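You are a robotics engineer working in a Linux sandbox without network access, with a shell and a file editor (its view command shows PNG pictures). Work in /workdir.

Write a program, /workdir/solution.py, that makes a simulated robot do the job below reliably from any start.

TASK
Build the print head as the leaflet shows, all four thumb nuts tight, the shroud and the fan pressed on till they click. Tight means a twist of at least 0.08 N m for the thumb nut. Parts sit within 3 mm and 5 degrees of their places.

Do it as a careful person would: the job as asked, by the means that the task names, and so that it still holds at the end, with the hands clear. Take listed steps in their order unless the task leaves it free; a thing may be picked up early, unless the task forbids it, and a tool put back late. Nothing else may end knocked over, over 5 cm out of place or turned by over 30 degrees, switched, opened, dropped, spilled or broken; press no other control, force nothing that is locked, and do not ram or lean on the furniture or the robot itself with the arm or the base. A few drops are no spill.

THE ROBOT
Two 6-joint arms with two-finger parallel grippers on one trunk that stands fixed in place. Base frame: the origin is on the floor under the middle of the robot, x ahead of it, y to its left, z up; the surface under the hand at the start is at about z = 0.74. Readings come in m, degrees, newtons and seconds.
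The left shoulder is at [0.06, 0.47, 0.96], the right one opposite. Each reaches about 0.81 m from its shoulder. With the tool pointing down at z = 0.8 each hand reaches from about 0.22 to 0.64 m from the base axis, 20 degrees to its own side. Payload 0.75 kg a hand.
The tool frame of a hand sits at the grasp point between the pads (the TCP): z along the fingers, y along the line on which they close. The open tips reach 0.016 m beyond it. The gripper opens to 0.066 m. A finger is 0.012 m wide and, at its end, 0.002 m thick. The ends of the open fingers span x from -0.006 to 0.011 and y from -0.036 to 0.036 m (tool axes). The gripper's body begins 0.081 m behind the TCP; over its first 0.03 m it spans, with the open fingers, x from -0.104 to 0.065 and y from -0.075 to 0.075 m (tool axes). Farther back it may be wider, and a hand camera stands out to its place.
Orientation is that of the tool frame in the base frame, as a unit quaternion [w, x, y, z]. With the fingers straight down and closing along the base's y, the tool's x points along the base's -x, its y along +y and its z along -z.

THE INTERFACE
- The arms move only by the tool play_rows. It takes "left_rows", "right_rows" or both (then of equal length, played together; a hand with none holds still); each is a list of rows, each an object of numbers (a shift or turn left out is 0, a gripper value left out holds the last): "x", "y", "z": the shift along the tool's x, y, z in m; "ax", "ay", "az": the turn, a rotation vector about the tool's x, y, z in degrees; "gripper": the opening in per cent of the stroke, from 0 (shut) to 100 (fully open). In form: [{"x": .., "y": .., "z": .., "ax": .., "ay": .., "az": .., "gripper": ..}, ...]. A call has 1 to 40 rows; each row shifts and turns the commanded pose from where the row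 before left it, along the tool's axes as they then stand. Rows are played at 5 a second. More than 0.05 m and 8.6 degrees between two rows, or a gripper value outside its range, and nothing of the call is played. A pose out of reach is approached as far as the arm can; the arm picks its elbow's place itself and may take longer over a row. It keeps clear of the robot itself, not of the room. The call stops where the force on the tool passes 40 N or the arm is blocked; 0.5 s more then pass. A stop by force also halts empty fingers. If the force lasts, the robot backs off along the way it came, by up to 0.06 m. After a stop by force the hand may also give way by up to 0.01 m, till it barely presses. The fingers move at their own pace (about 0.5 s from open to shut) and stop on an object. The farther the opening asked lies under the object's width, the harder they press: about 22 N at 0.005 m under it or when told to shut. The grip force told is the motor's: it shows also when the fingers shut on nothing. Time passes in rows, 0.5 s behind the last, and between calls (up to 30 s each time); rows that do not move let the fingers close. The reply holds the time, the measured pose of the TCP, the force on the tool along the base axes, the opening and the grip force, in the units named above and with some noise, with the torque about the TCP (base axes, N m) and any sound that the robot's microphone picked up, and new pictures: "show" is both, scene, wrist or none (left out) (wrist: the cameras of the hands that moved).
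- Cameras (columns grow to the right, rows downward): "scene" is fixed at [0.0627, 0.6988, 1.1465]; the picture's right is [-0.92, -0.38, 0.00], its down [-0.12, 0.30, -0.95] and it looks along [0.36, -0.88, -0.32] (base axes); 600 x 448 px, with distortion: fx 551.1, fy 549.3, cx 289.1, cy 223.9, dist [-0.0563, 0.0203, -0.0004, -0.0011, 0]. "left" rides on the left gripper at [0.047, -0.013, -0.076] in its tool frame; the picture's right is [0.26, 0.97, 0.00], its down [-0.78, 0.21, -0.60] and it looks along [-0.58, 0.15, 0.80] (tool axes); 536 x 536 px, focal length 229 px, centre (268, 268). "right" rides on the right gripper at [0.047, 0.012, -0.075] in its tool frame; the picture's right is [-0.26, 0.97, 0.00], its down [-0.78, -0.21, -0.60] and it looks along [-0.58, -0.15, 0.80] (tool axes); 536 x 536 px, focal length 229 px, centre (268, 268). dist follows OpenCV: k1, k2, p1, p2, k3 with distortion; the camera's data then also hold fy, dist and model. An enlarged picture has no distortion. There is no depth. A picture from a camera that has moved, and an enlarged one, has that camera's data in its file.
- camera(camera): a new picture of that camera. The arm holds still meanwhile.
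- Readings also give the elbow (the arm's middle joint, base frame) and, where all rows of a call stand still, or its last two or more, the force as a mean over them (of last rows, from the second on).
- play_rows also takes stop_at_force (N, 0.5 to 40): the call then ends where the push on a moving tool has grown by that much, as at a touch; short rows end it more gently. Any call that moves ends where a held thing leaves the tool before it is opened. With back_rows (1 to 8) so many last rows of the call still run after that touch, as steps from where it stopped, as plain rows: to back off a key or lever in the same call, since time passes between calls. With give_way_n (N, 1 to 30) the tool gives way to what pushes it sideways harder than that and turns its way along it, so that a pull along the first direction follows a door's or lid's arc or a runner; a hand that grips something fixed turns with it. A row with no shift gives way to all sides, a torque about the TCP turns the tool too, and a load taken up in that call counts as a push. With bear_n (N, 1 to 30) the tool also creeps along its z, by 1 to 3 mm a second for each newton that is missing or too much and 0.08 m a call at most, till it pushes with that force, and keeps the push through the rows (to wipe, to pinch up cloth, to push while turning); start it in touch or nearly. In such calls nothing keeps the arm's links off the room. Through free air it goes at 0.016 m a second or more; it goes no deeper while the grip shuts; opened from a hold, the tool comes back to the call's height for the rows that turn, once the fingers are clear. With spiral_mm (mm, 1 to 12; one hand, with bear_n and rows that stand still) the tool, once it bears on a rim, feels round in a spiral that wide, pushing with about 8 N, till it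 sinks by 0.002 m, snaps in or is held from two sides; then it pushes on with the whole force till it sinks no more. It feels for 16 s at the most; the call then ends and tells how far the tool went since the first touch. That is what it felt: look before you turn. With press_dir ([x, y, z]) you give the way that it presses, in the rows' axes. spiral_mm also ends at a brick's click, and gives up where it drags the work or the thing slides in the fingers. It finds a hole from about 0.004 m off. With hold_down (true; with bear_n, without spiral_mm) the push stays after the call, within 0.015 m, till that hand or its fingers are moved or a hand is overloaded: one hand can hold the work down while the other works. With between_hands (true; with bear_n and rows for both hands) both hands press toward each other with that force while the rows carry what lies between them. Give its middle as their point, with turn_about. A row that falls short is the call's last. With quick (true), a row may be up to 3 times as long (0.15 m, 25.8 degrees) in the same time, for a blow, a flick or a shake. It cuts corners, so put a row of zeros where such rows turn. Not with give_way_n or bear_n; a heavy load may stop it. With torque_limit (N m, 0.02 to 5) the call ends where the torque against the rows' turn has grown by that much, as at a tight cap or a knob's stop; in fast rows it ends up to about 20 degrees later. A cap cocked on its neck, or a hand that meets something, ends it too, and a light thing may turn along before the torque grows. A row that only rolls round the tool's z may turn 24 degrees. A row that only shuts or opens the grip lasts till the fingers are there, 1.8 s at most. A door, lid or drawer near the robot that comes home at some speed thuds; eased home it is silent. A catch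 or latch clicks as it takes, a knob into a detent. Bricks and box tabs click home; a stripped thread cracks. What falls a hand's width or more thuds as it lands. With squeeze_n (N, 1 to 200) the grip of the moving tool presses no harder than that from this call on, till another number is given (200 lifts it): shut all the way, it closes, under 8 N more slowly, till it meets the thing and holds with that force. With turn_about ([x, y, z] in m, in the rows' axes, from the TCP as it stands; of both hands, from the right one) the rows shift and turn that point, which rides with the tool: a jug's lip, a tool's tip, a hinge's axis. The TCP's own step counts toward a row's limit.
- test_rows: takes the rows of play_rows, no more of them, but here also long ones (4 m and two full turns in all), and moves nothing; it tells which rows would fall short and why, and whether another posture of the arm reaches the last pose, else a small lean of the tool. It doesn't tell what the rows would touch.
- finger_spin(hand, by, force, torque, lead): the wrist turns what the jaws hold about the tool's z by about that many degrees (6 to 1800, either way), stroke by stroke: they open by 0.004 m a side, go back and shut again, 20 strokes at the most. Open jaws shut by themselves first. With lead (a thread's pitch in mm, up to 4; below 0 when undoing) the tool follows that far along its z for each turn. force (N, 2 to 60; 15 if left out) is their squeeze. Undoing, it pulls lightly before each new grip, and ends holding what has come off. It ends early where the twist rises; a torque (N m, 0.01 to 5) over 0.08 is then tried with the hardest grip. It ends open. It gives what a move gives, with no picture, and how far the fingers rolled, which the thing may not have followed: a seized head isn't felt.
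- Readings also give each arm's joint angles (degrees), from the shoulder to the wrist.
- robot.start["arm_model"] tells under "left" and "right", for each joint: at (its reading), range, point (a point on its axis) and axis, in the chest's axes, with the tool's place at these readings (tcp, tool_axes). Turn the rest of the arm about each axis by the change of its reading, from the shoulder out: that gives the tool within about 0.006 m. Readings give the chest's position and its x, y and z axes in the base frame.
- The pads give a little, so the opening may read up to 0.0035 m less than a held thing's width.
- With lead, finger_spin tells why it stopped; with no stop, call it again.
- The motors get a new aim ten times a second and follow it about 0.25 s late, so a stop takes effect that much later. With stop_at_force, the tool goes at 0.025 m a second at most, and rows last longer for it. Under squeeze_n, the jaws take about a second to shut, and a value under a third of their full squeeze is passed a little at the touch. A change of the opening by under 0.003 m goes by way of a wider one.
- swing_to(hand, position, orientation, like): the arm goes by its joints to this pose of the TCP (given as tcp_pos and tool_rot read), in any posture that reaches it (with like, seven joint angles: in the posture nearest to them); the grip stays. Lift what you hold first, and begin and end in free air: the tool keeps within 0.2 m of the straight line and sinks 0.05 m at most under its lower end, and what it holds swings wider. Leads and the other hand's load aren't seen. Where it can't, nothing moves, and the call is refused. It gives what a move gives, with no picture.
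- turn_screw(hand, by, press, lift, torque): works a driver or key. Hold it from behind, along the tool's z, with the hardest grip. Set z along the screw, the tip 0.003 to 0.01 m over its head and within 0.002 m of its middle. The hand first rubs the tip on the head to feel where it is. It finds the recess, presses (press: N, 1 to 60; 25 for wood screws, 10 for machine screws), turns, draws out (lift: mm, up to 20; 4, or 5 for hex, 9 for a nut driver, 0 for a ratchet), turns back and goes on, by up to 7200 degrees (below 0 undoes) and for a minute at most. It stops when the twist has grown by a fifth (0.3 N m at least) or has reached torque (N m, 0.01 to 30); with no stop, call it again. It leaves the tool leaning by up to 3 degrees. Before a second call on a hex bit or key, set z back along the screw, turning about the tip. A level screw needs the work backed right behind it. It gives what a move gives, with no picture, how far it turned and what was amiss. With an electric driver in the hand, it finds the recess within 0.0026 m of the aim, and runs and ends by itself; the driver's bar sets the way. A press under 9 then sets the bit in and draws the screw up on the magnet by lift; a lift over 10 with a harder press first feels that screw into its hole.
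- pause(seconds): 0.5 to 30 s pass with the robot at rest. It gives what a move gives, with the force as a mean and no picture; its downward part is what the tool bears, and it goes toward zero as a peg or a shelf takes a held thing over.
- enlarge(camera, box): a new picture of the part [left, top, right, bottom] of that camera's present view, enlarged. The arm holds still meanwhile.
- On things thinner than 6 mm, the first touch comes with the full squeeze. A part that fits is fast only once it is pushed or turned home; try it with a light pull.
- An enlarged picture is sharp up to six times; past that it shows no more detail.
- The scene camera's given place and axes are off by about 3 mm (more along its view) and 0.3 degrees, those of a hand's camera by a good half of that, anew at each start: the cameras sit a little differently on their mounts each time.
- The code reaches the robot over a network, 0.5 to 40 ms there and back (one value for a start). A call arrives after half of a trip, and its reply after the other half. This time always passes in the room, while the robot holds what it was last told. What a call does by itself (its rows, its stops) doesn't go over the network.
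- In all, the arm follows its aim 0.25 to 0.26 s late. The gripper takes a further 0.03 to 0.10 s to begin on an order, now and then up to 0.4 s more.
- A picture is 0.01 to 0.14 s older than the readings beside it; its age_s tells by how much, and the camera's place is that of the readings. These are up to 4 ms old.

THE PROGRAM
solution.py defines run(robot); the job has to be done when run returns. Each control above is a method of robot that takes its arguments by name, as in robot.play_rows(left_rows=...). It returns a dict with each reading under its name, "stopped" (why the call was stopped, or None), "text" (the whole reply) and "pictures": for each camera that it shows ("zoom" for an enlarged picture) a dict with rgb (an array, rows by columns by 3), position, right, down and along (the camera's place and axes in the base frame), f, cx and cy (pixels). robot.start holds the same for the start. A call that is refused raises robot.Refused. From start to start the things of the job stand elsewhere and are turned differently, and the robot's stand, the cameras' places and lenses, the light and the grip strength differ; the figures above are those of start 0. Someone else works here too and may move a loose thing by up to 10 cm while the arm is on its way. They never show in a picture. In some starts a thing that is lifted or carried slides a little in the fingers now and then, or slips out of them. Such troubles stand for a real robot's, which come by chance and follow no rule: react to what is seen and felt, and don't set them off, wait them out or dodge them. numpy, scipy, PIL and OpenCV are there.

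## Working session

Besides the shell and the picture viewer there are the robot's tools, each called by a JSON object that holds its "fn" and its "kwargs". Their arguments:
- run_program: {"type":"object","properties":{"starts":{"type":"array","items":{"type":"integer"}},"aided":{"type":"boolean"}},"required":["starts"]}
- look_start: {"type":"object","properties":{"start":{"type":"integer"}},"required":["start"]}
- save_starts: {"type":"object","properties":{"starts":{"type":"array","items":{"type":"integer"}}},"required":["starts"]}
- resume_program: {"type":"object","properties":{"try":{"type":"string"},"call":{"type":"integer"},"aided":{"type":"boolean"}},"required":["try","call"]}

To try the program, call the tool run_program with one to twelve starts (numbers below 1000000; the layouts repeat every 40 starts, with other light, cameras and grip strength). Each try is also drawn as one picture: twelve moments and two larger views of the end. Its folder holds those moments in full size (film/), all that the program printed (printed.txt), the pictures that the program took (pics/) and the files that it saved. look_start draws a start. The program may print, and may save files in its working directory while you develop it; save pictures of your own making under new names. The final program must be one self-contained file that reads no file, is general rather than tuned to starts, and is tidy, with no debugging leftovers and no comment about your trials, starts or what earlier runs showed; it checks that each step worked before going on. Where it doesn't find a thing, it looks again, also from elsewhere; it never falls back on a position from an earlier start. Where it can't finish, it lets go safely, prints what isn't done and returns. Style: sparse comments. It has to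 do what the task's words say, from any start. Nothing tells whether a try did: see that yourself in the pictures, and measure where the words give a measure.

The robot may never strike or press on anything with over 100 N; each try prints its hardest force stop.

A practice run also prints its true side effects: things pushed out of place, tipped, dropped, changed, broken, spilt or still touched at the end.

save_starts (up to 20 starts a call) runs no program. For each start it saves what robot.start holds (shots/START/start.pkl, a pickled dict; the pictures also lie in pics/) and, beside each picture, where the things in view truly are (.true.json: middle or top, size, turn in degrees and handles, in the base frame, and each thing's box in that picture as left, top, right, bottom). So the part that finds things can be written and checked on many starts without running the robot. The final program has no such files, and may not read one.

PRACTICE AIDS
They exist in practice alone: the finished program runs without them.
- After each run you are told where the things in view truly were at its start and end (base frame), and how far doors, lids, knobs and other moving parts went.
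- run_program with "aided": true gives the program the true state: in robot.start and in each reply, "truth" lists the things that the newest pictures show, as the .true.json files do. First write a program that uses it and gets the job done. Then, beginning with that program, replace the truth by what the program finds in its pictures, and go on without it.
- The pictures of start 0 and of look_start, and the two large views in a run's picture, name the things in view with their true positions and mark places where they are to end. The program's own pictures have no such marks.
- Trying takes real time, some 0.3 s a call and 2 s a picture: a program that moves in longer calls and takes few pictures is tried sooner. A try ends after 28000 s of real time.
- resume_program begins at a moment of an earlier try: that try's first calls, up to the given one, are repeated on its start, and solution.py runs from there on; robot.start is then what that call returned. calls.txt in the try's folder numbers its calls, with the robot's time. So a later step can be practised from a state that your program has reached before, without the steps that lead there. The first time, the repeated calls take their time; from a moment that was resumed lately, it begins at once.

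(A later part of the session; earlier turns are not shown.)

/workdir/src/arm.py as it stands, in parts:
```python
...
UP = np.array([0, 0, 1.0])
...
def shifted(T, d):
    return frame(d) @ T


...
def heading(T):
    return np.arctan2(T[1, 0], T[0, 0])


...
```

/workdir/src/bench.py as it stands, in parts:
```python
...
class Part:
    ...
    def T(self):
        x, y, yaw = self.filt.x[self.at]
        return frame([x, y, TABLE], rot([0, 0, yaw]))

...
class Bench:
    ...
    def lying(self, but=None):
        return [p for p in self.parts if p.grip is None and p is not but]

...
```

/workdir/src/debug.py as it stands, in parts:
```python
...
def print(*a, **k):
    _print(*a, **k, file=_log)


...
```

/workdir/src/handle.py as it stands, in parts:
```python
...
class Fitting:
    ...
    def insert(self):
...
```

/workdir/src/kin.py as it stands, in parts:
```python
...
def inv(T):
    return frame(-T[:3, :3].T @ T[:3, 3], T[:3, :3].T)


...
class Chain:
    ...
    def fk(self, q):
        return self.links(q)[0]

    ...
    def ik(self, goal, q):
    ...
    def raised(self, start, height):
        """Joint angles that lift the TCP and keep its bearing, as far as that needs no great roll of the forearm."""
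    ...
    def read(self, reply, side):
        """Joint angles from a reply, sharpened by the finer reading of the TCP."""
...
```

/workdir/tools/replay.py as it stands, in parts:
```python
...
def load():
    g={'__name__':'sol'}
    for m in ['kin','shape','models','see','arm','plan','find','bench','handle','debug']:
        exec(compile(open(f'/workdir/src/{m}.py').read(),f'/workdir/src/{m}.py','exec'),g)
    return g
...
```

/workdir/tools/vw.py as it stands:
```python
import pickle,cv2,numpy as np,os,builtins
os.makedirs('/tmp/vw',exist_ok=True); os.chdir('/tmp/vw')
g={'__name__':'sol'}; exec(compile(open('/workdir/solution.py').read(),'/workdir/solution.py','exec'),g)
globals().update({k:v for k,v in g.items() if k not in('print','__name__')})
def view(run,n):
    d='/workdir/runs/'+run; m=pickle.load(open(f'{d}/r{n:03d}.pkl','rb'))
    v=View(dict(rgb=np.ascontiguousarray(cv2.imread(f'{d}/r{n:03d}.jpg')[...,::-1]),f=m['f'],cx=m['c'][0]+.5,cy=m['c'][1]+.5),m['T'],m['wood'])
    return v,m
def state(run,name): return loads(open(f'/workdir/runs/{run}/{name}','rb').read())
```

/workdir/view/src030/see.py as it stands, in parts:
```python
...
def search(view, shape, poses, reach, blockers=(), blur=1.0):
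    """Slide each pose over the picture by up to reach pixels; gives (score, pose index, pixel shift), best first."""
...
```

```bash
cd /workdir; n=$(grep -n 'plate is not where' runs/037_start55/log.txt | head -1 | cut -d: -f1); sed -n "$((n-50)),$((n+12))p" runs/037_start55/log.txt | cut -c1-250
```

```text
    settle [ 0.3   2.62 -3.19  0.06 -0.09  0.  ]
    settle [-1.   -1.56 -1.11 -0.19  0.23 -0.09]
    settle [-0.75 -1.67 -0.85 -0.18  0.19 -0.16]
    settle [ 0.44  0.09 -0.56  0.26 -0.14  0.14]
   pic 266 (call 566, 573 s) plate 0.70/400 s1 [0.6, 0.5, 0.2] +0/0
    nut turns 5.50 plate turned -1.2 [('car', [0.352, -0.005, 0.76], -110.0, 0), ('thu', [0.367, -0.053, 0.779], -95.0, 0)]
    settle [-1.46 -5.86 -9.26 -0.65  0.66 -0.  ]
    settle [-0.49 -1.1  -1.32 -0.13  0.29 -0.09]
    settle [ 0.56  0.46  0.43  0.14  0.02 -0.1 ]
    settle [ 0.21  1.16  0.36  0.14 -0.06 -0.  ]
    settle [ 0.1   0.83  0.54  0.08  0.   -0.02]
    settle [ 0.89  0.32  0.81  0.1  -0.01 -0.02]
    settle [ 0.67  0.28  0.8   0.1  -0.   -0.02]
    settle [-0.75 -0.19  0.73 -0.35 -0.   -0.06]
    settle [-0.17  0.48  1.34 -0.1   0.02  0.07]
   pic 267 (call 581, 589 s) plate 0.72/400 s0 [0.3, -0.4, 0.4] +0/0
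    nut turns 6.00 plate turned -0.1 [('car', [0.353, -0.004, 0.76], -110.0, 0), ('thu', [0.368, -0.052, 0.779], 89.0, 0)]
    settle [ -5.31  -7.89 -15.03  -1.51   0.9    0.01]
    settle [-0.1  -0.95 -2.5  -0.45  0.22  0.18]
    settle [-1.08 -0.92 -2.84 -0.08  0.14  0.12]
    settle [ 1.08  1.03  1.06  0.09 -0.11 -0.03]
    settle [ 0.99  1.08  1.18  0.03 -0.12  0.05]
    settle [ 0.83  0.93  1.26  0.01 -0.1   0.05]
    settle [-1.05 -0.3   1.19 -0.36  0.36 -0.02]
    settle [-0.65 -0.39  1.42 -0.37  0.27  0.03]
    settle [-0.26 -0.29  1.9  -0.34  0.2   0.03]
    bear 25 press 22.9 [-2.8 -3.2 25.4]
  STOP right stopped in row 10 (right hand): the torque grew by the amount asked; the commanded pose is now the measured one
    WRENCH True 0.11 rolled 20.3 twist -0.047 press -1.2
   pic 268 (call 597, 608 s) plate 0.71/400 s1 [0.1, 0.3, 0.4] +0/0
    nut turns 5.99 plate turned -0.8 [('car', [0.353, -0.004, 0.76], -111.0, 0), ('thu', [0.367, -0.052, 0.779], 73.0, 0)]
== pick nut [ 346.28 -366.21] right tilt 0 0 width 0.019399999999999997 clock 608
   pic 269 (call 599, 613 s) shroud 0.77/211 s1 [0.3, 1.1, -0.8]; nut 0.90/68 s0 [0.5, 0.4, -1.0] +0/0
    settle [  0.9   -2.51 -30.92  -0.82   0.23  -0.12]
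    settle [ 0.21 -1.44 -1.53 -0.57  0.    0.2 ]
   pic 270 (call 601, 615 s) shroud 0.80/203 s1 [0.4, 0.6, -0.3]; nut 0.91/68 s0 [0.3, 0.1, -0.6] +0/0
    settle [-1.2  -0.98 -1.95 -0.26  0.06  0.2 ]
    settle [-0.26 -0.84 -0.88 -0.12  0.28 -0.14]
    TRUE nut [0.352, -0.361, 0.745] yaw 19.0 tilt 0 [0.74, 0.75] mine [ 346.3 -365.9  740. ]
    closed 0.0186 [ 0.12 -0.6  -0.37 -0.06  0.19 -0.18]
   pic 271 (call 608, 630 s) plate 0.67/400 s1 [0.1, -0.5, 0.2] +0/0
    grip 0.83/57 s0 [ 0.6  -0.16 20.14] moved [ 0.03 -0.15  0.26 -0.05 -0.25  0.12] w 0.0184
   pic 272 (call 609, 630 s) plate 0.66/91 s3 [-0.1, -0.1, 0.1] +0/0
    settle [ 0.43  2.54 -0.49  1.06 -0.45 -0.05]
    settle [ 0.96  1.68  2.52  0.96 -0.35 -0.15]
    settle [ 0.85  1.46  6.12  0.39 -0.18 -0.09]
    settle [ 0.72  1.47  5.4   0.33 -0.24  0.07]
    settle [-0.1   0.47  0.78  0.21 -0.15  0.06]
   pic 273 (call 614, 634 s) !plate 0.28/389 s2 [0.3, -0.1, 0.6] +0/0
   pic 274 (call 615, 634 s) !plate 0.28/392 s3 [1.6, -3.6, 0.5] +0/0
Trying again: the plate is not where it was.
   pic 275 (call 620, 649 s) fan 0.83/74 s0 [0.5, -0.3, -0.3]; nut 0.62/70 s0 [1.1, -1.3, -0.8] +0/0
  gather ['plate']
   pic 276 (call 622, 651 s) fan 0.75/210 s1 [0.2, -0.5, -1.6]; nut 0.59/70 s0 [1.0, -0.9, -0.4] +0/0
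  gather ['plate']
   pic 277 (call 624, 653 s) nut 0.66/70 s1 [0.7, -1.2, 1.0] +0/0
   spot pic  [100.  74.] ['plate']
   pic 278 (call 625, 653 s) plate 0.15/400 c0.00 s0 +0/0
   spot pic  [102.  10.] ['plate']
   pic 279 (call 626, 653 s) plate 0.13/400 c0.27 s2 +0/0
   spot pic  [100. -60.] ['plate']
   pic 280 (call 627, 653 s) plate 0.13/400 c0.22 s0 +0/0
  gather ['plate']
```

```bash
cd /workdir; grep -n '== pick hotend\|down \[\|no hotend\|found hotend' runs/037_start58/log.txt | cut -c1-200 | head -40; ls runs/037_start58/state*
```

```text
14:  found hotend [331.33 202.96] -86 0.62 0.94
114:    down [460.  187.5] [-0.12  0.02  0.14  0.22 -0.05 -0.29] press 2.0
229:    down [315. 140.] [-1.2   1.73  0.02  0.38  0.55  0.12] press 0.8
381:    down [315. 265.] [-1.46  0.46  0.17  0.38  0.35 -0.33] press 1.5
453:    down [315.    2.5] [-0.3  -0.54 -0.52  0.27  0.16 -0.06] press 2.4
522:    down [315.    2.5] [-1.44 -0.2  -1.05  0.26  0.32 -0.26] press 8.6
603:    down [315.  15.] [-2.    0.18 -1.18  0.13  0.52 -0.14] press 9.4
631:    down [315.    2.5] [-0.81  0.32 -0.39 -0.02  0.12  0.05] press 5.4
735:    down [327.5  90. ] [-0.81 -0.36 -0.83  0.08  0.31  0.16] press 2.8
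842:Trying again: there is no hotend within reach.
966:  found hotend [277.75 225.09] -13 0.71 1.00
967:Trying again: there is no hotend within reach.
1065:  found hotend [277.51 225.34] -13 0.72 0.94
1066:Trying again: there is no hotend within reach.
1162:  found hotend [277.47 225.37] -13 0.72 0.94
1163:Trying again: there is no hotend within reach.
1259:  found hotend [277.52 225.46] -13 0.72 0.94
1260:Trying again: there is no hotend within reach.
1356:  found hotend [277.52 225.41] -13 0.72 0.94
1357:Trying again: there is no hotend within reach.
1453:  found hotend [277.53 225.5 ] -13 0.72 0.94
1454:Trying again: there is no hotend within reach.
1548:  found hotend [277.55 225.39] -13 0.73 1.00
1549:Trying again: there is no hotend within reach.
runs/037_start58/state_0062_survey.pkl
runs/037_start58/state_0077_round.pkl
runs/037_start58/state_0110_round.pkl
runs/037_start58/state_0132_hex.pkl
runs/037_start58/state_0159_hex.pkl
runs/037_start58/state_0195_wheel.pkl
runs/037_start58/state_0227_wheel.pkl
runs/037_start58/state_0262_wheel.pkl
runs/037_start58/state_0287_wheel.pkl
runs/037_start58/state_0324_mount.pkl
runs/037_start58/state_0349_nut.pkl
runs/037_start58/state_0445_nut.pkl
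runs/037_start58/state_0544_nut.pkl
runs/037_start58/state_0709_nut.pkl
runs/037_start58/state_0848_hotend.pkl
```

```bash
cd /workdir; sed -n '1,12p;80,92p' runs/037_start49/log.txt | cut -c1-200; python3 - <<'E'
import cv2,numpy as np
ims=[cv2.resize(cv2.imread(f'/workdir/runs/{r}.jpg'),(480,480)) for r in ['037_start49/r003','037_start49/r039','037_start49/r185','037_start55/r272','037_start55/r273','037_start55/r275']]
cv2.imwrite('/workdir/view/a.png',np.vstack([np.hstack(ims[:3]),np.hstack(ims[3:])]))
E
```

```text
fingers left [0.88, 0.89] [[1.3, -0.1, -2.9], [1.3, -0.0, -2.8]]
   pic 1 (call 5, 4 s)  +0/0
   spot pic  [520.  32.] ['plate']
   pic 2 (call 6, 4 s) plate 0.73/214 c1.00 s3 +0/0
  found plate [507.84  13.6 ] -148 0.73 1.00
   spot pic  [602. 295.] ['mount']
   pic 3 (call 7, 4 s) mount 0.91/400 c0.27 s7 +0/0
   spot pic  [610. 150.] ['fan', 'hotend']
   pic 4 (call 8, 4 s) fan 0.37/219 c0.25 s1; hotend 0.77/215 c1.00 s3 +0/0
  found hotend [598.42 143.47] 95 0.77 1.00
   spot pic  [240. 331.] ['fan']
   pic 5 (call 9, 4 s) fan 0.36/205 c0.58 s7 +0/0
   spot pic  [711.  72.] ['round']
   pic 36 (call 40, 4 s) round 0.28/108 c1.00 s0 +0/0
   spot pic  [243. 249.] ['round']
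   pic 37 (call 41, 4 s) round 0.38/106 c1.00 s0 +0/0
   pic 38 (call 43, 9 s) plate 0.82/198 s1 [2.8, -2.4, -0.3]; hotend 0.60/185 s6 [-1.2, 1.0, -1.7]; nut 0.80/29 s26 [-4.6, 2.2, 2.7]; round 0.68/106 s1 [-0.2, -0.3, -3.6]; round 0.68/106 s1 [0.1, 0.7,
   spot pic  [608. 298.] ['mount']
   pic 39 (call 44, 9 s) mount 0.91/400 c0.56 s2 +0/0
  found mount [606.36 290.16] -123 0.84 0.86
   spot pic  [518. 489.] ['fan']
   pic 40 (call 45, 9 s) fan 0.28/174 c0.38 s1 +0/0
   pic 41 (call 47, 11 s) plate 0.78/335 s10 [3.6, 1.3, -1.1]; mount 0.73/400 s2 [-0.4, 0.9, -0.5]; hotend 0.56/230 s2 [-0.4, -0.2, -1.0]; hex 0.61/93 s3 [0.2, -0.1, -3.3] +0/0
   spot pic  [520. 436.] ['fan']
   pic 42 (call 48, 11 s) fan 0.32/127 c0.07 s0 +0/0
```

View /workdir/view/a.png

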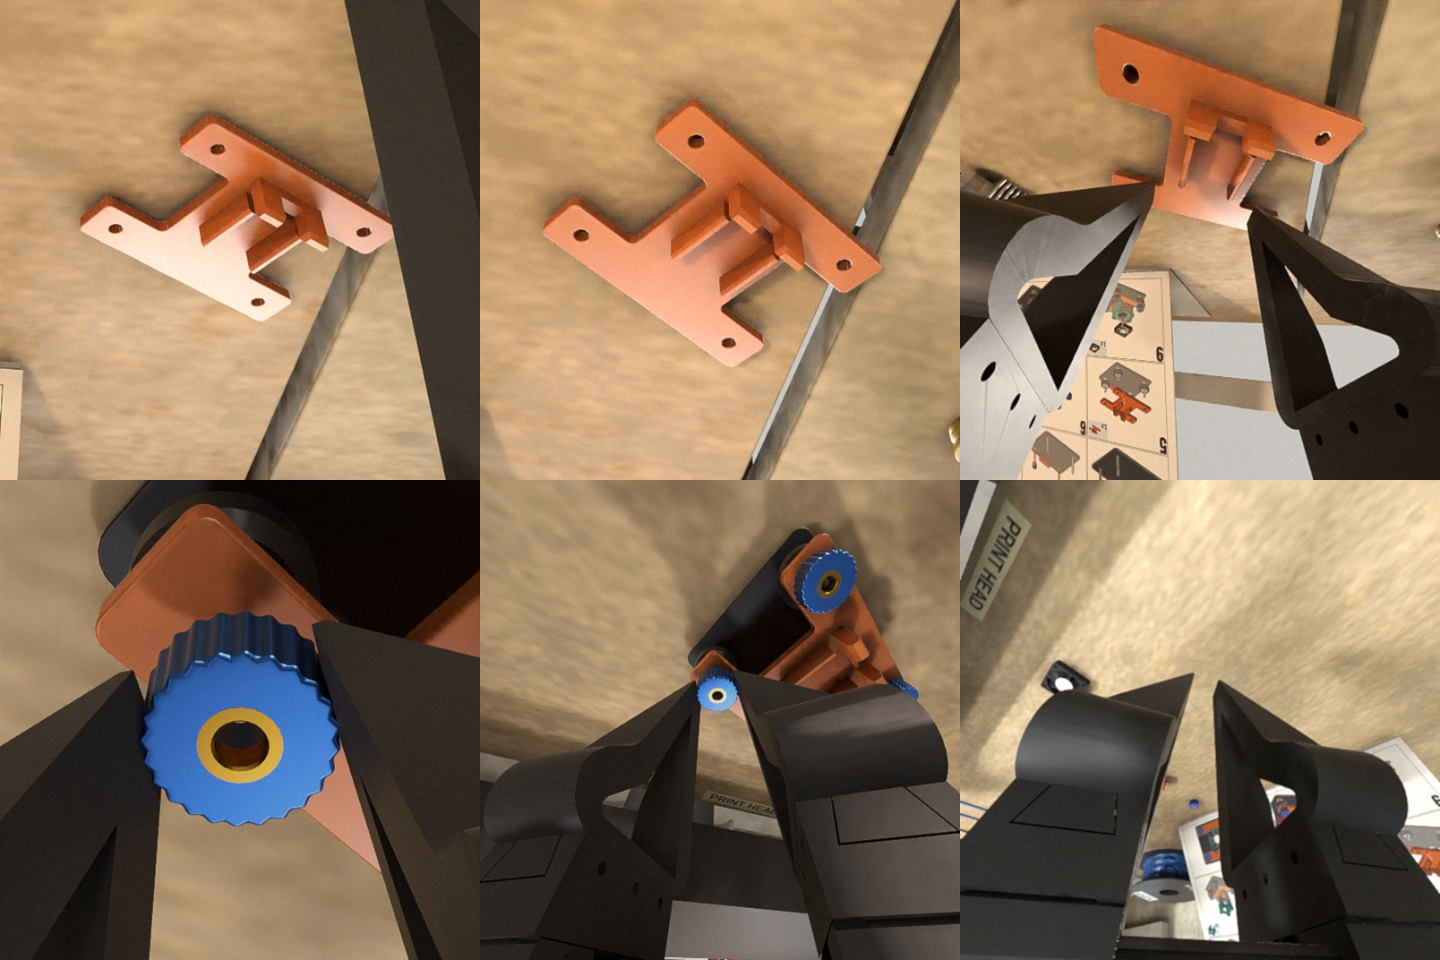

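```bash
cd /workdir; cat > tools/zs.py <<'E'
import sys,glob,re,numpy as np
np.set_printoptions(precision=1,suppress=True,linewidth=200)
for f in sorted(sum((glob.glob(f'/workdir/runs/{r}_*/log.txt') for r in sys.argv[1:]),[])):
    side=None; last=None; D={}; first=[]; prev=''
    for l in open(f):
        if l.startswith('== pick'): side='left' if ' left ' in l else 'right'
        if l.strip().startswith('settle'):
            e=np.array(l.split('[')[1].split(']')[0].split(),float)
            if last is not None and abs(last[2])>2.2:
                D.setdefault((side,'up' if last[2]>0 else 'dn'),[]).append(e[2])
            last=e
        else: last=None
    print(f.split('/')[3].ljust(12),'  '.join('%s %s %4.1f±%.1f(%2d)'%(k[0][0],k[1],np.mean(v),np.std(v),len(v)) for k,v in sorted(D.items())))
E
python3 tools/zs.py 036 037; ls runs/037_start55/pics | head -5; sed -n '606,620p' runs/037_start55/calls.txt
```

```text
036_start19  l dn -0.4±1.7(65)  l up -0.2±1.0( 2)  r dn  0.0±2.1(11)  r up  3.0±0.0( 1)
036_start40  l dn  0.9±2.1(28)  l up -1.5±2.1(11)  r dn  0.5±1.6(53)  r up -1.1±2.6(19)
036_start42  l dn  2.1±2.0( 2)  l up  3.8±3.0( 2)  r dn -0.3±1.6(60)  r up  2.0±1.9( 5)
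036_start43  l dn  0.6±2.0(54)  l up  0.4±2.7(27)  r dn  2.1±1.4( 4)  r up  4.6±0.0( 1)
036_start44  l dn  0.5±1.6(63)  l up  0.7±2.9(11)  r dn  1.2±1.8( 8)  r up -2.1±0.0( 1)
036_start45  l dn  0.1±1.6(35)  l up  1.3±2.9( 8)  r dn  0.3±1.6(28)  r up -0.4±1.1( 7)
036_start46  l dn  1.1±1.8(26)  l up  0.3±2.6(16)  r dn  0.4±1.6(48)  r up -0.7±1.9(15)
036_start47  l dn  0.6±2.0(32)  l up -0.2±1.6(12)  r dn  0.0±1.6(44)  r up -0.2±2.7(13)
036_start50  l dn  0.1±1.7(18)  l up -1.7±2.3( 2)  r dn  0.1±1.8(54)  r up -1.0±2.1(16)
036_start51  l dn  2.0±1.7( 5)  l up  1.0±0.0( 1)  r dn -0.3±1.6(72)  r up  0.1±1.3( 7)
036_start56  l dn  1.5±0.6( 2)
036_start8   l dn  0.9±1.3(48)  l up  1.1±1.1( 7)  r dn  0.2±1.8(35)  r up -2.7±2.4( 9)
037_start41  l dn  1.5±3.1( 7)  l up  0.7±3.7( 2)  r dn  0.5±2.0(63)  r up  1.0±3.0(13)
037_start43  l dn  0.9±1.9(54)  l up  0.1±3.3(25)  r dn  4.7±2.4( 4)  r up  1.2±1.8( 5)
037_start48  l dn  0.6±2.9(27)  l up  1.7±2.2(21)  r dn  0.9±2.3(56)  r up -0.6±2.6(29)
037_start49  l dn  0.3±1.7(62)  l up  0.1±2.4(19)  r dn  1.7±2.9(10)  r up -0.1±1.2( 2)
037_start52  l dn  0.7±1.3(33)  l up -1.1±1.8( 4)  r dn -0.3±1.4(26)  r up -1.1±1.3( 3)
037_start53  l dn  0.2±1.6(28)  l up -0.3±1.5( 9)  r dn  0.5±1.6(36)  r up -0.8±2.5(13)
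037_start54  l dn  0.5±2.0(47)  l up -1.0±2.7(22)  r dn -0.9±2.6(24)  r up -1.3±1.5( 4)
037_start55  l dn  0.5±1.8(16)  l up  0.3±2.5( 5)  r dn -0.4±1.3(19)  r up  3.5±2.2( 5)
037_start56  l dn  0.6±1.8(32)  l up  0.4±1.7(10)  r dn  0.1±2.6(33)  r up -0.8±1.7( 6)
037_start57  l dn  0.4±0.7( 4)  r dn  0.1±1.4(57)  r up  0.2±2.0( 8)
037_start58  l dn -0.0±1.4(51)  l up  0.8±1.1( 7)  r dn  2.1±1.1( 5)  r up  1.0±2.9( 3)
037_start8   l dn  1.5±2.5(16)  l up  1.7±2.6( 6)  r dn  0.3±1.9(55)  r up -1.6±1.8(10)
000_left.json
000_left.png
000_right.json
000_right.png
000_scene.json
606 627.7 s play_rows
607 629.8 s play_rows
608 629.8 s camera
609 629.9 s enlarge
610 631.1 s play_rows
611 632.2 s play_rows
612 633.4 s play_rows
613 634.5 s play_rows
614 634.5 s camera
615 634.6 s enlarge
616 636.2 s play_rows
617 644.9 s play_rows
618 646.2 s play_rows
619 649.2 s play_rows
620 649.2 s camera
```

```bash
cd /workdir; cat > tools/zs2.py <<'E'
import sys,glob,re,numpy as np
np.set_printoptions(precision=1,suppress=True,linewidth=200)
A=[];M=[]
for f in sorted(sum((glob.glob(f'/workdir/runs/{r}_*/log.txt') for r in sys.argv[1:]),[])):
    L=open(f).read().split('\n'); kind=None
    for i,l in enumerate(L):
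        if l.startswith('== pick'): kind=l.split()[2]; fresh=True; pos=l
        if l.strip().startswith('grip') and fresh and L[i+2].strip().startswith('settle'):
            fresh=False; zs=[]
            for m in L[i+2:]:
                if m.strip().startswith('settle'): zs.append(float(m.split('[')[1].split()[2]))
                elif not m.strip().startswith('pic'): break
            A.append(zs[0]); M.append(max(zs))
            if zs[0]>-4 or max(zs)>4.5: print(f.split('/')[3],i,kind,np.array(zs))
print(len(A),np.percentile(A,[1,10,50,90,99]),np.percentile(M,[10,50,75,90,97,99]))
E
python3 tools/zs2.py 036 037; python3 - <<'E'
import pickle,numpy as np,sys
sys.path.insert(0,'/workdir/tools')
np.set_printoptions(precision=3,suppress=True,linewidth=200)
for n in range(268,276):
    m=pickle.load(open(f'/workdir/runs/037_start55/r{n}.pkl','rb'))
    print(n,np.degrees(m['q']),(m['T']@np.linalg.inv(m['eye']))[:3,3],[(t['name'][:9],t['centre'],t.get('tilt')) for t in m['truth'] if t['name'] in('carriage plate','thumb nut')])
E
```

```text
036_start40 476 hex [-4.7  1.8  4.6 -6.9 -0.3 -0.8 -0.7 -0.4 -0.2 -0.2]
036_start40 1030 hotend [-2.6  3.9  1.8  0.6  0.1]
036_start43 451 nut [-2.   1.1  0.8  0.2]
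036_start43 657 nut [ 0.5  2.  -0.7 -1.1 -1.5 -2.1]
036_start45 884 fan [-3.6  1.8  1.5  0.9  0.8  0.6]
036_start46 948 hotend [-3.9  2.3  2.3 -2.   2.5  2.   1.9  1.2]
036_start47 741 nut [-3.9  2.2  2.  -0.1 -0.7 -1. ]
036_start47 802 hotend [-2.5 -0.8 -1.3]
036_start47 865 fan [-3.8  3.7  0.7  0.5 -0.1]
036_start50 430 wheel [-3.6  2.8  0.5 -0.  -0.8 -0.9]
036_start50 458 wheel [-3.9  1.   0.6  0.5  2.6  0.8 -1.8 -2.6  0.9  3.1 -0.4]
036_start50 652 nut [-1.8  2.8 -0.2 -0.9]
037_start43 134 round [-2.6  2.6  2.6 -1.8 -1.9 -2.6 -0.1  2.   1.6  4.4 -3.1  1.9  3.8 -2.4]
037_start43 207 hex [-3.7  3.1  0.1 -0.5]
037_start43 261 wheel [-3.4  1.2  1.5  2.5 -1.7 -2.4  0.1  1.1]
037_start43 656 nut [-3.8  2.2 -2.9 -0.6 -1.2 -1.8 -2.1 -2.4  2.5  1.5  1.9]
037_start48 435 hex [-1.5 -2.5 -1.1 -0.1 -0.2 -0.7  1.3  1.5  0.4  2.1  1.9]
037_start48 498 hex [-2.9 -0.2 -0.7  4.7  0.5 -0.2 -0.6 -1.5 -3.  -0.5  2.5 -2.1 -2.9 -1.2]
037_start48 534 wheel [-3.6  2.5  0.6  0.1]
037_start48 965 hotend [0.1 4.2 2.6 2.7 3.4 2.9 1.  0.5 0.3 0.1]
037_start52 300 hex [-2.7  1.3  0.7  0.4 -0.3 -0.4  0.8  0.7]
037_start52 444 wheel [-3.4 -0.5 -0.5 -0.9 -0.7 -0.3 -0.4]
037_start52 650 nut [-3.6  2.   1.3  1.   0.8  0.6  0.3  0.2 -0.3 -0.7]
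037_start53 241 hex [ 2.1  3.7  0.  -0.3 -0.1]
037_start53 387 wheel [-3.   2.2 -3.4 -1.1 -1.6 -1.3 -1.7 -1.9 -2.7  1.1  1.1  1.3  1.7]
037_start53 437 wheel [-1.7 -1.  -1.4 -0.7 -0.9]
037_start53 700 nut [-3.1  1.   0.7  1.   1.2  2.5 -0.5 -1.7 -3.6  1.9  4.9]
037_start53 853 fan [-1.4 -0.7 -1.1]
037_start54 214 hex [-0.4  2.5  0.5 -0.2 -0.7 -1.  -1.6 -2.5  0.6  0.7  1.1]
037_start54 249 hex [-1.3  3.5 -0.4 -0.7 -0.7]
037_start54 279 wheel [-2.8  2.8 -1.6 -2.9 -0.2 -0.6 -0.3  1.1]
037_start54 743 hotend [-2.5  4.   0.4 -3.4  4.1 -4.9  2.8 -5.2  4.8  4.5  1.1]
037_start54 831 fan [-1.2  2.3  0.1  1.5  0.9  1. ]
037_start55 350 round [ 0.8  2.3 -2.8 -1.8 -2.1]
037_start55 407 hex [-2.2 -1.1 -1.7]
037_start55 466 wheel [-3.1  1.   0.3]
037_start55 494 wheel [ 1.4  4.1  1.   0.4 -0.   0.4  0.1 -0.3]
037_start55 664 nut [-2.5  0.4  1.4  0.9  0.6  0.1 -0.1]
037_start55 735 nut [-0.5  2.5  6.1  5.4  0.8]
037_start56 280 wheel [-3.9  1.4  0.8  0.9]
037_start56 365 wheel [-0.3  1.   0.6  0.8]
037_start56 647 nut [-0.9  3.6 -0.5 -0.9 -1.4 -3.8 -0.9  0.8  1.   2.3 -0.3]
037_start56 729 hotend [-7.9  5.7 -2.2  1.4  1.2]
037_start56 768 shroud [-2.6  1.9  1.5  1.1  0.4 -0.1]
037_start57 390 hex [-2.2  1.2  1.2  1.2]
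037_start58 166 round [-3.9 -0.9 -1.3 -0.8]
037_start8 190 round [-2.2 -0.6  2.2 -1.6 -2.8  0.2 -0.1 -0.8]
037_start8 309 hex [-3.8 -0.7 -1.4 -1.1]
037_start8 881 fan [-3.8 -2.1  0.6  0.1 -1.5]
350 [-15.9 -12.5  -8.4  -3.6   0.3] [-0.8  1.1  2.4  3.4  4.3  4.8]
268 [ 51.069  40.761  72.553   6.354  66.684 125.692] [ 0.367 -0.057  0.828] [('carriage ', [0.353, -0.004, 0.76], 0), ('thumb nut', [0.353, -0.362, 0.745], 0), ('thumb nut', [0.396, 0.023, 0.779], 0), ('thumb nut', [0.567, -0.168, 0.745], 0), ('thumb nut', [0.367, -0.052, 0.779], 0)]
269 [ 17.401  12.311 128.933   7.991  38.412  -0.394] [ 0.346 -0.363  0.806] [('carriage ', [0.353, -0.004, 0.76], 0), ('thumb nut', [0.353, -0.362, 0.745], 0), ('thumb nut', [0.396, 0.023, 0.779], 0), ('thumb nut', [0.567, -0.168, 0.745], 0), ('thumb nut', [0.367, -0.052, 0.779], 0)]
270 [ 17.281  17.523 129.253   7.899  33.175  -0.188] [ 0.347 -0.365  0.777] [('carriage ', [0.353, -0.004, 0.76], 0), ('thumb nut', [0.353, -0.362, 0.745], 0), ('thumb nut', [0.396, 0.023, 0.779], 0), ('thumb nut', [0.567, -0.168, 0.745], 0), ('thumb nut', [0.367, -0.052, 0.779], 0)]
271 [  59.078   60.313   39.293    6.019   81.997 -159.709] [0.338 0.038 0.805] [('carriage ', [0.353, -0.004, 0.76], 0), ('thumb nut', [0.34, 0.042, 0.791], 1), ('thumb nut', [0.396, 0.023, 0.779], 0), ('thumb nut', [0.567, -0.168, 0.745], 0), ('thumb nut', [0.367, -0.052, 0.779], 0)]
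272 [  59.078   60.313   39.293    6.019   81.997 -159.709] [0.338 0.038 0.805] [('carriage ', [0.353, -0.004, 0.76], 0), ('thumb nut', [0.34, 0.042, 0.791], 1), ('thumb nut', [0.396, 0.023, 0.779], 0), ('thumb nut', [0.567, -0.168, 0.745], 0), ('thumb nut', [0.367, -0.052, 0.779], 0)]
273 [  59.071   59.867   40.413    6.186   80.431 -159.622] [0.339 0.04  0.804] [('carriage ', [0.356, -0.002, 0.763], 4), ('thumb nut', [0.341, 0.044, 0.789], 4), ('thumb nut', [0.397, 0.024, 0.785], 4), ('thumb nut', [0.567, -0.168, 0.745], 0), ('thumb nut', [0.37, -0.051, 0.78], 4)]
274 [  59.071   59.867   40.413    6.186   80.431 -159.622] [0.339 0.04  0.804] [('carriage ', [0.356, -0.002, 0.763], 4), ('thumb nut', [0.341, 0.044, 0.789], 4), ('thumb nut', [0.397, 0.024, 0.785], 4), ('thumb nut', [0.567, -0.168, 0.745], 0), ('thumb nut', [0.37, -0.051, 0.78], 4)]
275 [58.097 34.899 71.331 -2.223 72.108  1.926] [0.341 0.041 0.888] [('carriage ', [0.333, -0.35, 0.895], 8), ('thumb nut', [0.332, -0.398, 0.922], 8), ('thumb nut', [0.287, -0.357, 0.92], 8), ('thumb nut', [0.567, -0.168, 0.745], 0), ('thumb nut', [0.34, -0.299, 0.91], 8)]
```

```bash
cd /workdir; cat > tools/zs3.py <<'E'
import sys,glob,re,numpy as np
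np.set_printoptions(precision=1,suppress=True,linewidth=200)
for f in sorted(sum((glob.glob(f'/workdir/runs/{r}_*/log.txt') for r in sys.argv[1:]),[])):
    L=open(f).read().split('\n'); kind=None; A=[];B=[]
    for i,l in enumerate(L):
        if l.startswith('== pick'):
            kind=l.split()[2]; fresh=True; side='l' if ' left ' in l else 'r'
            if L[i+2].strip().startswith('settle'): B.append(float(L[i+2].split('[')[1].split()[2])+29)
        if l.strip().startswith('grip') and fresh and L[i+2].strip().startswith('settle'):
            fresh=False; A.append(float(L[i+2].split('[')[1].split()[2])+10.5)
    if A: print(f.split('/')[3].ljust(12),'pick %.1f±%.1f'%(np.mean(B),np.std(B)),'fit %.1f±%.1f'%(np.mean(A),np.std(A)),np.array(A))
E
python3 tools/zs3.py 036 037
```

```text
036_start19  pick 3.8±2.6 fit -0.8±2.0 [ 0.5 -1.2  2.6  1.1 -3.6 -3.4 -0.3 -1.   1.4 -4.6 -1.5 -0.4  0.3  0.9 -1.  -3.2]
036_start40  pick 4.4±4.4 fit 2.3±2.7 [ 4.5 -2.8  3.2  5.8  3.1  2.1  0.2 -0.7  1.7  5.   3.4  2.3  2.4  7.9 -1.2  0.3]
036_start42  pick 4.7±4.6 fit -0.7±1.9 [-1.2 -5.   0.6 -0.5 -1.1 -0.5  0.7 -4.2 -0.6  2.1  2.2 -1.9  0.2  0.8  0.2 -2.4]
036_start43  pick 4.4±2.2 fit 2.9±4.3 [ 0.9  1.3  5.7  0.1  6.2 -0.6  2.3 -4.4 -3.1  8.5 11.   4.2  6. ]
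036_start44  pick 3.4±2.5 fit -1.3±2.4 [-1.1 -1.   1.  -4.2 -2.5 -7.1 -2.2 -2.3 -2.7  0.4  2.3  0.8 -1.7  3.  -0.6 -2.8]
036_start45  pick 2.8±3.1 fit 1.4±3.2 [-3.3 -0.6  5.2  0.1  3.7  1.4  4.   4.5  0.2 -1.9  1.2 -0.6  3.1  3.7 -5.1  6.9]
036_start46  pick 3.1±3.5 fit 3.4±2.1 [ 1.2  4.4  5.6  5.7  2.7  5.6  1.2  1.9  5.   2.1  4.6 -1.4  4.5  6.6  2.8  1.3]
036_start47  pick 2.3±3.7 fit 2.8±3.0 [ 5.4  2.1  1.8  2.9  5.8  0.2 -2.7 -0.4  1.7  2.4 -0.1  5.   6.6  8.  -0.6  6.7]
036_start50  pick 1.7±4.6 fit 2.7±4.6 [-2.6 -4.2  5.5  5.5  6.9  6.6  6.2 -6.4  0.9 -1.3  8.7  5.1  3.1  6.3 -3.4  5.7]
036_start51  pick 3.3±3.0 fit 0.5±2.4 [ 0.3 -1.5 -1.8  1.1  0.5  3.5 -0.8 -1.   2.6  3.8 -0.4 -1.9 -2.   1.7 -2.1  5.9]
036_start8   pick 3.2±3.2 fit -0.1±2.1 [ 3.2 -1.3 -0.6  1.2  1.5 -1.5 -2.4 -4.2 -0.3  2.2  1.4]
037_start41  pick 4.8±3.8 fit 1.3±2.7 [-0.9  2.9  5.9  6.4 -2.  -1.1  1.6  3.6 -1.1  2.4  0.1  0.8  2.4  0.7 -3.8  2.5]
037_start43  pick 5.2±3.3 fit 4.4±2.6 [ 7.9  1.1  6.8  2.5  7.2  2.8  6.   2.  -1.   5.1  4.   6.7  5.9]
037_start48  pick 5.5±5.2 fit 4.9±2.8 [ 5.9  2.5  9.   7.6  6.8  5.5 -0.9  5.9  2.7  4.8  2.6  2.1  4.  10.6  3.5  4.9]
037_start49  pick 4.7±3.1 fit 0.2±2.3 [ 1.7 -5.7  3.1  2.9 -2.   0.7  0.2 -0.1 -2.8  1.3  2.7 -0.6  0.7 -2.7  2.1  1.1]
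037_start52  pick 2.4±2.0 fit 2.7±2.8 [ 4.8  1.7  7.8  2.5  3.9 -1.8  0.5  7.1  1.   1.8  0.2  6.9  1.6  2.1 -1.1  3.9]
037_start53  pick 2.0±3.1 fit 5.0±3.3 [ 5.8  3.8 12.6  2.9  5.9  1.8  7.5  8.8  2.3  3.5  2.6  1.6  7.4  0.2  4.   9.1]
037_start54  pick 1.9±3.6 fit 4.7±3.3 [ 3.3  3.  10.1  9.2  7.7  1.7  3.5  3.3  5.9  4.6 -0.  -1.7  2.8  8.   4.7  9.2]
037_start55  pick 1.5±2.6 fit 6.3±4.0 [ 5.6 11.3  2.5  8.3  6.1  7.3 11.9  0.2 -1.3  5.5  8.  10. ]
037_start56  pick 3.3±3.9 fit 3.8±3.6 [-0.3  3.2  6.2  5.5  6.6  1.6  1.7 10.2  4.4  0.3 -3.3  2.2  9.6  2.6  7.9  2.6]
037_start57  pick 3.0±2.9 fit 2.3±3.0 [ 5.3  2.4  8.3  4.9  2.1  0.2  5.   4.8 -0.8  0.9  0.6 -3.3 -0.5 -1.6  4.5  4.5]
037_start58  pick 3.5±2.6 fit 2.2±3.4 [-0.9  6.6  0.4  5.7  5.8  3.6  2.7  6.1  3.2 -0.3 -5.6  1.5  0. ]
037_start8   pick 5.1±3.9 fit 3.5±2.7 [ 8.3 -1.1  6.2  6.7  5.2  3.4  0.8 -0.7  3.6  4.4  1.5  3.9  1.9  3.7  0.8  6.8]
```

```bash
cd /workdir; cat > tools/zs4.py <<'E'
import sys,glob,re,numpy as np
S=[]
for f in sorted(sum((glob.glob(f'/workdir/runs/{r}_*/log.txt') for r in sys.argv[1:]),[])):
    cur=[]
    for l in open(f):
        if l.strip().startswith('settle'): cur.append(np.array(l.split('[')[1].split(']')[0].split(),float))
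        elif cur: S.append(np.array(cur)); cur=[]
print(len(S),np.bincount([len(s) for s in S]))
P=[]
for s in S:
    for a,b,c in zip(s,s[1:],s[2:]):
        if abs(a[2])>2.2 and abs(b[2])>2.2: P.append((a[2],b[2],c[2]))
P=np.array(P)
for name,m in (('first move',np.abs(P[:,0])>6),('later',np.abs(P[:,0])<=6)):
  for k,mm in (('over',P[:,0]*P[:,1]<0),('under',P[:,0]*P[:,1]>0)):
    for d,m3 in (('up',P[:,1]>0),('dn',P[:,1]<0)):
        x=P[m&mm&m3]; o=-x[:,2]*np.sign(x[:,1]); print(name,k,'then',d,len(x),'overshoot %.1f±%.1f'%(o.mean(),o.std()))
E
python3 tools/zs4.py 036 037; python3 - <<'E'
import sys; sys.path.insert(0,'/workdir/tools')
from vw import *
np.set_printoptions(precision=3,suppress=True,linewidth=160)
b=state('037_start58','state_0848_hotend.pkl')
print([(o.kind,o.T[:2,3],np.degrees(heading(o.T)).round()) for o in b.lying()])
arm=b.arms[0]; q=arm.q
for h in (.005,.03,.08): print(np.degrees(arm.chain.raised(q,h)-arm.chain.ik(shifted(arm.chain.fk(q),UP*h),q)))
E
grep -n 'hotend' runs/037_start58/log.txt | grep -o '^[0-9]*:\|hotend [0-9./]* s[0-9]* \[[^]]*\]' | paste -sd' ' | cut -c1-100;  sed -n '826,846p' runs/037_start58/log.txt | cut -c1-200
```

```text
2586 [  0 620 990 419 222 128  62  38  35  72]
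first move over then up 96 overshoot -1.6±3.0
first move over then dn 4 overshoot -0.5±1.7
first move under then up 1 overshoot -0.8±0.0
first move under then dn 40 overshoot -1.2±1.2
later over then up 65 overshoot -0.2±2.1
later over then dn 57 overshoot -0.4±1.6
later under then up 37 overshoot -0.6±2.7
later under then dn 47 overshoot -0.5±2.0
[('plate', array([0.34 , 0.208]), np.float64(94.0)), ('fan', array([0.578, 0.129]), np.float64(-15.0)), ('hotend', array([0.334, 0.199]), np.float64(-91.0)), ('shroud', array([ 0.525, -0.131]), np.float64(62.0))]
[-0.002 -0.     0.     0.005 -0.    -0.005]
[-0.01  -0.     0.002  0.024 -0.002 -0.025]
[-0.019 -0.001  0.003  0.042 -0.003 -0.041]
9: 10: 12: 13: 14: 61: hotend 0.50/212 s2 [0.7, -0.3, -0.4] 87: hotend 0.55/235 s1 [-0.4, -0.1, 0.2]
   pic 264 (call 835, 1009 s) !plate 0.20/400 s1 [-0.2, 0.2, -0.4] +0/0
   pic 265 (call 835, 1009 s) !plate 0.22/400 s1 [-0.8, 0.2, -0.3] +0/0
   pic 266 (call 835, 1009 s) plate 0.66/400 s1 [0.0, 0.8, 0.1] +0/0
    nut turns 5.92 plate turned -25.6 [('car', [0.342, 0.213, 0.76], 96.0, 0), ('thu', [0.368, 0.256, 0.779], 80.0, 0)]
    settle [-3.92  0.47 -2.77 -0.28  0.14  0.  ]
    settle [-1.78  0.36 -1.06 -0.27  0.15 -0.02]
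    settle [ 1.59 -0.91 -0.38 -0.5  -0.56  0.38]
    settle [ 1.57 -0.31 -0.59 -0.13 -0.61  0.  ]
    settle [ 0.59 -0.8  -0.82 -0.24 -0.32  0.05]
    settle [-0.95  0.79 -0.36  0.15  0.24 -0.32]
    settle [ 0.03 -0.33 -0.08  0.06  0.12 -0.28]
    bear 27 press 25.2 [-0.8  1.5 28.2]
  STOP left stopped in row 4 (left hand): the torque grew by the amount asked; the commanded pose is now the measured one
    WRENCH True 0.095 rolled 6.1 twist -0.065 press 0.1
   pic 267 (call 848, 1023 s) plate 0.67/400 s1 [0.1, 0.7, 0.4] +0/0
    nut turns 5.92 plate turned -2.0 [('car', [0.342, 0.213, 0.76], 94.0, 0), ('thu', [0.369, 0.255, 0.779], 78.0, 0)]
Trying again: there is no hotend within reach.
   pic 268 (call 851, 1059 s) plate 0.73/400 s1 [0.4, 0.8, 0.4]; fan 0.77/111 s0 [0.5, -0.4, -0.8] +0/0
  gather ['hotend']
   pic 269 (call 853, 1061 s) plate 0.74/400 s0 [0.1, 0.4, 0.2]; fan 0.76/97 s0 [0.6, -0.1, -0.8] +0/0
  gather ['hotend']
```

```bash
cd /workdir; cat > tools/turns.py <<'E'
import sys,glob,re
for f in sorted(sum((glob.glob(f'/workdir/runs/{r}_*/log.txt') for r in sys.argv[1:]),[])):
    print(f.split('/')[3]); out=''
    for l in open(f):
        if l.startswith('== pick nut') and out: print('   ',out); out=''
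        m=re.search(r'nut turns (\S+) plate turned (\S+)',l)
        if m and abs(float(m[2]))>=4: out+=' %s:%.0f'%(m[1],float(m[2]))
        m=re.search(r'WRENCH (\w)\w+ (\S+) rolled (\S+) twist (\S+) press (\S+)',l)
        if m: out+=' %s%.0f'%(m[1],float(m[3]))+('(%s,%s)'%(m[4][1:],m[5][:-2]) if m[1]=='F' else '')
    print('   ',out)
E
python3 tools/turns.py 037
```

```text
037_start41
     1.82:-5 3.66:-7 T23
     0.80:-38 3.57:-5 F44(.176,27) 5.95:-17 T44
     0.86:-17 1.77:-8 T26
     1.76:-25 T20
037_start43
     T11
     0.83:-28 1.73:-9 2.64:-8 4.47:-6 T6
     0.85:-22 F45(.127,24) T31 5.98:-5
    
037_start48
     T11
     0.81:-36 2.62:-15 T3
     T10
     2.72:-19 3.64:-4 T34
037_start49
     5.98:-5 T17
     T6
     T33
     0.87:-14 T12
037_start52
     T7
     0.89:-6 5.98:-6 T7
     0.90:-4 1.81:-7 2.72:-6 4.54:-13 T7
     0.86:-15 T9
037_start53
     T12
     T21 5.98:-6
     T12
     3.60:-36 T21
037_start54
     0.87:-13 T33
     1.75:-30 2.67:-6 F45(.033,21) F44(.118,24) 5.91:-31 T28 5.88:-10
     2.74:-6 3.66:-7 T22
     0.78:-47 1.68:-9 T9
037_start55
     T8
     T20
    
037_start56
     0.84:-26 1.74:-9 T16
     0.89:-5 T28
     0.89:-5 4.57:-15 T16
     T29
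037_start57
     T21
     T33 5.97:-11
     1.76:-29 T16
     0.89:-6 T29
037_start58
     4.60:-9 T39 5.98:-7
     0.84:-24 T13
     F44(.111,25) 5.94:-21 F45(.097,24) 5.88:-22 T37 5.85:-10
     0.75:-54 F44(.051,20) F44(.170,23) 5.92:-26 T6
037_start8
     T10
     0.84:-25 F44(.151,22) T16
     T12
     F44(.212,25) T10
```

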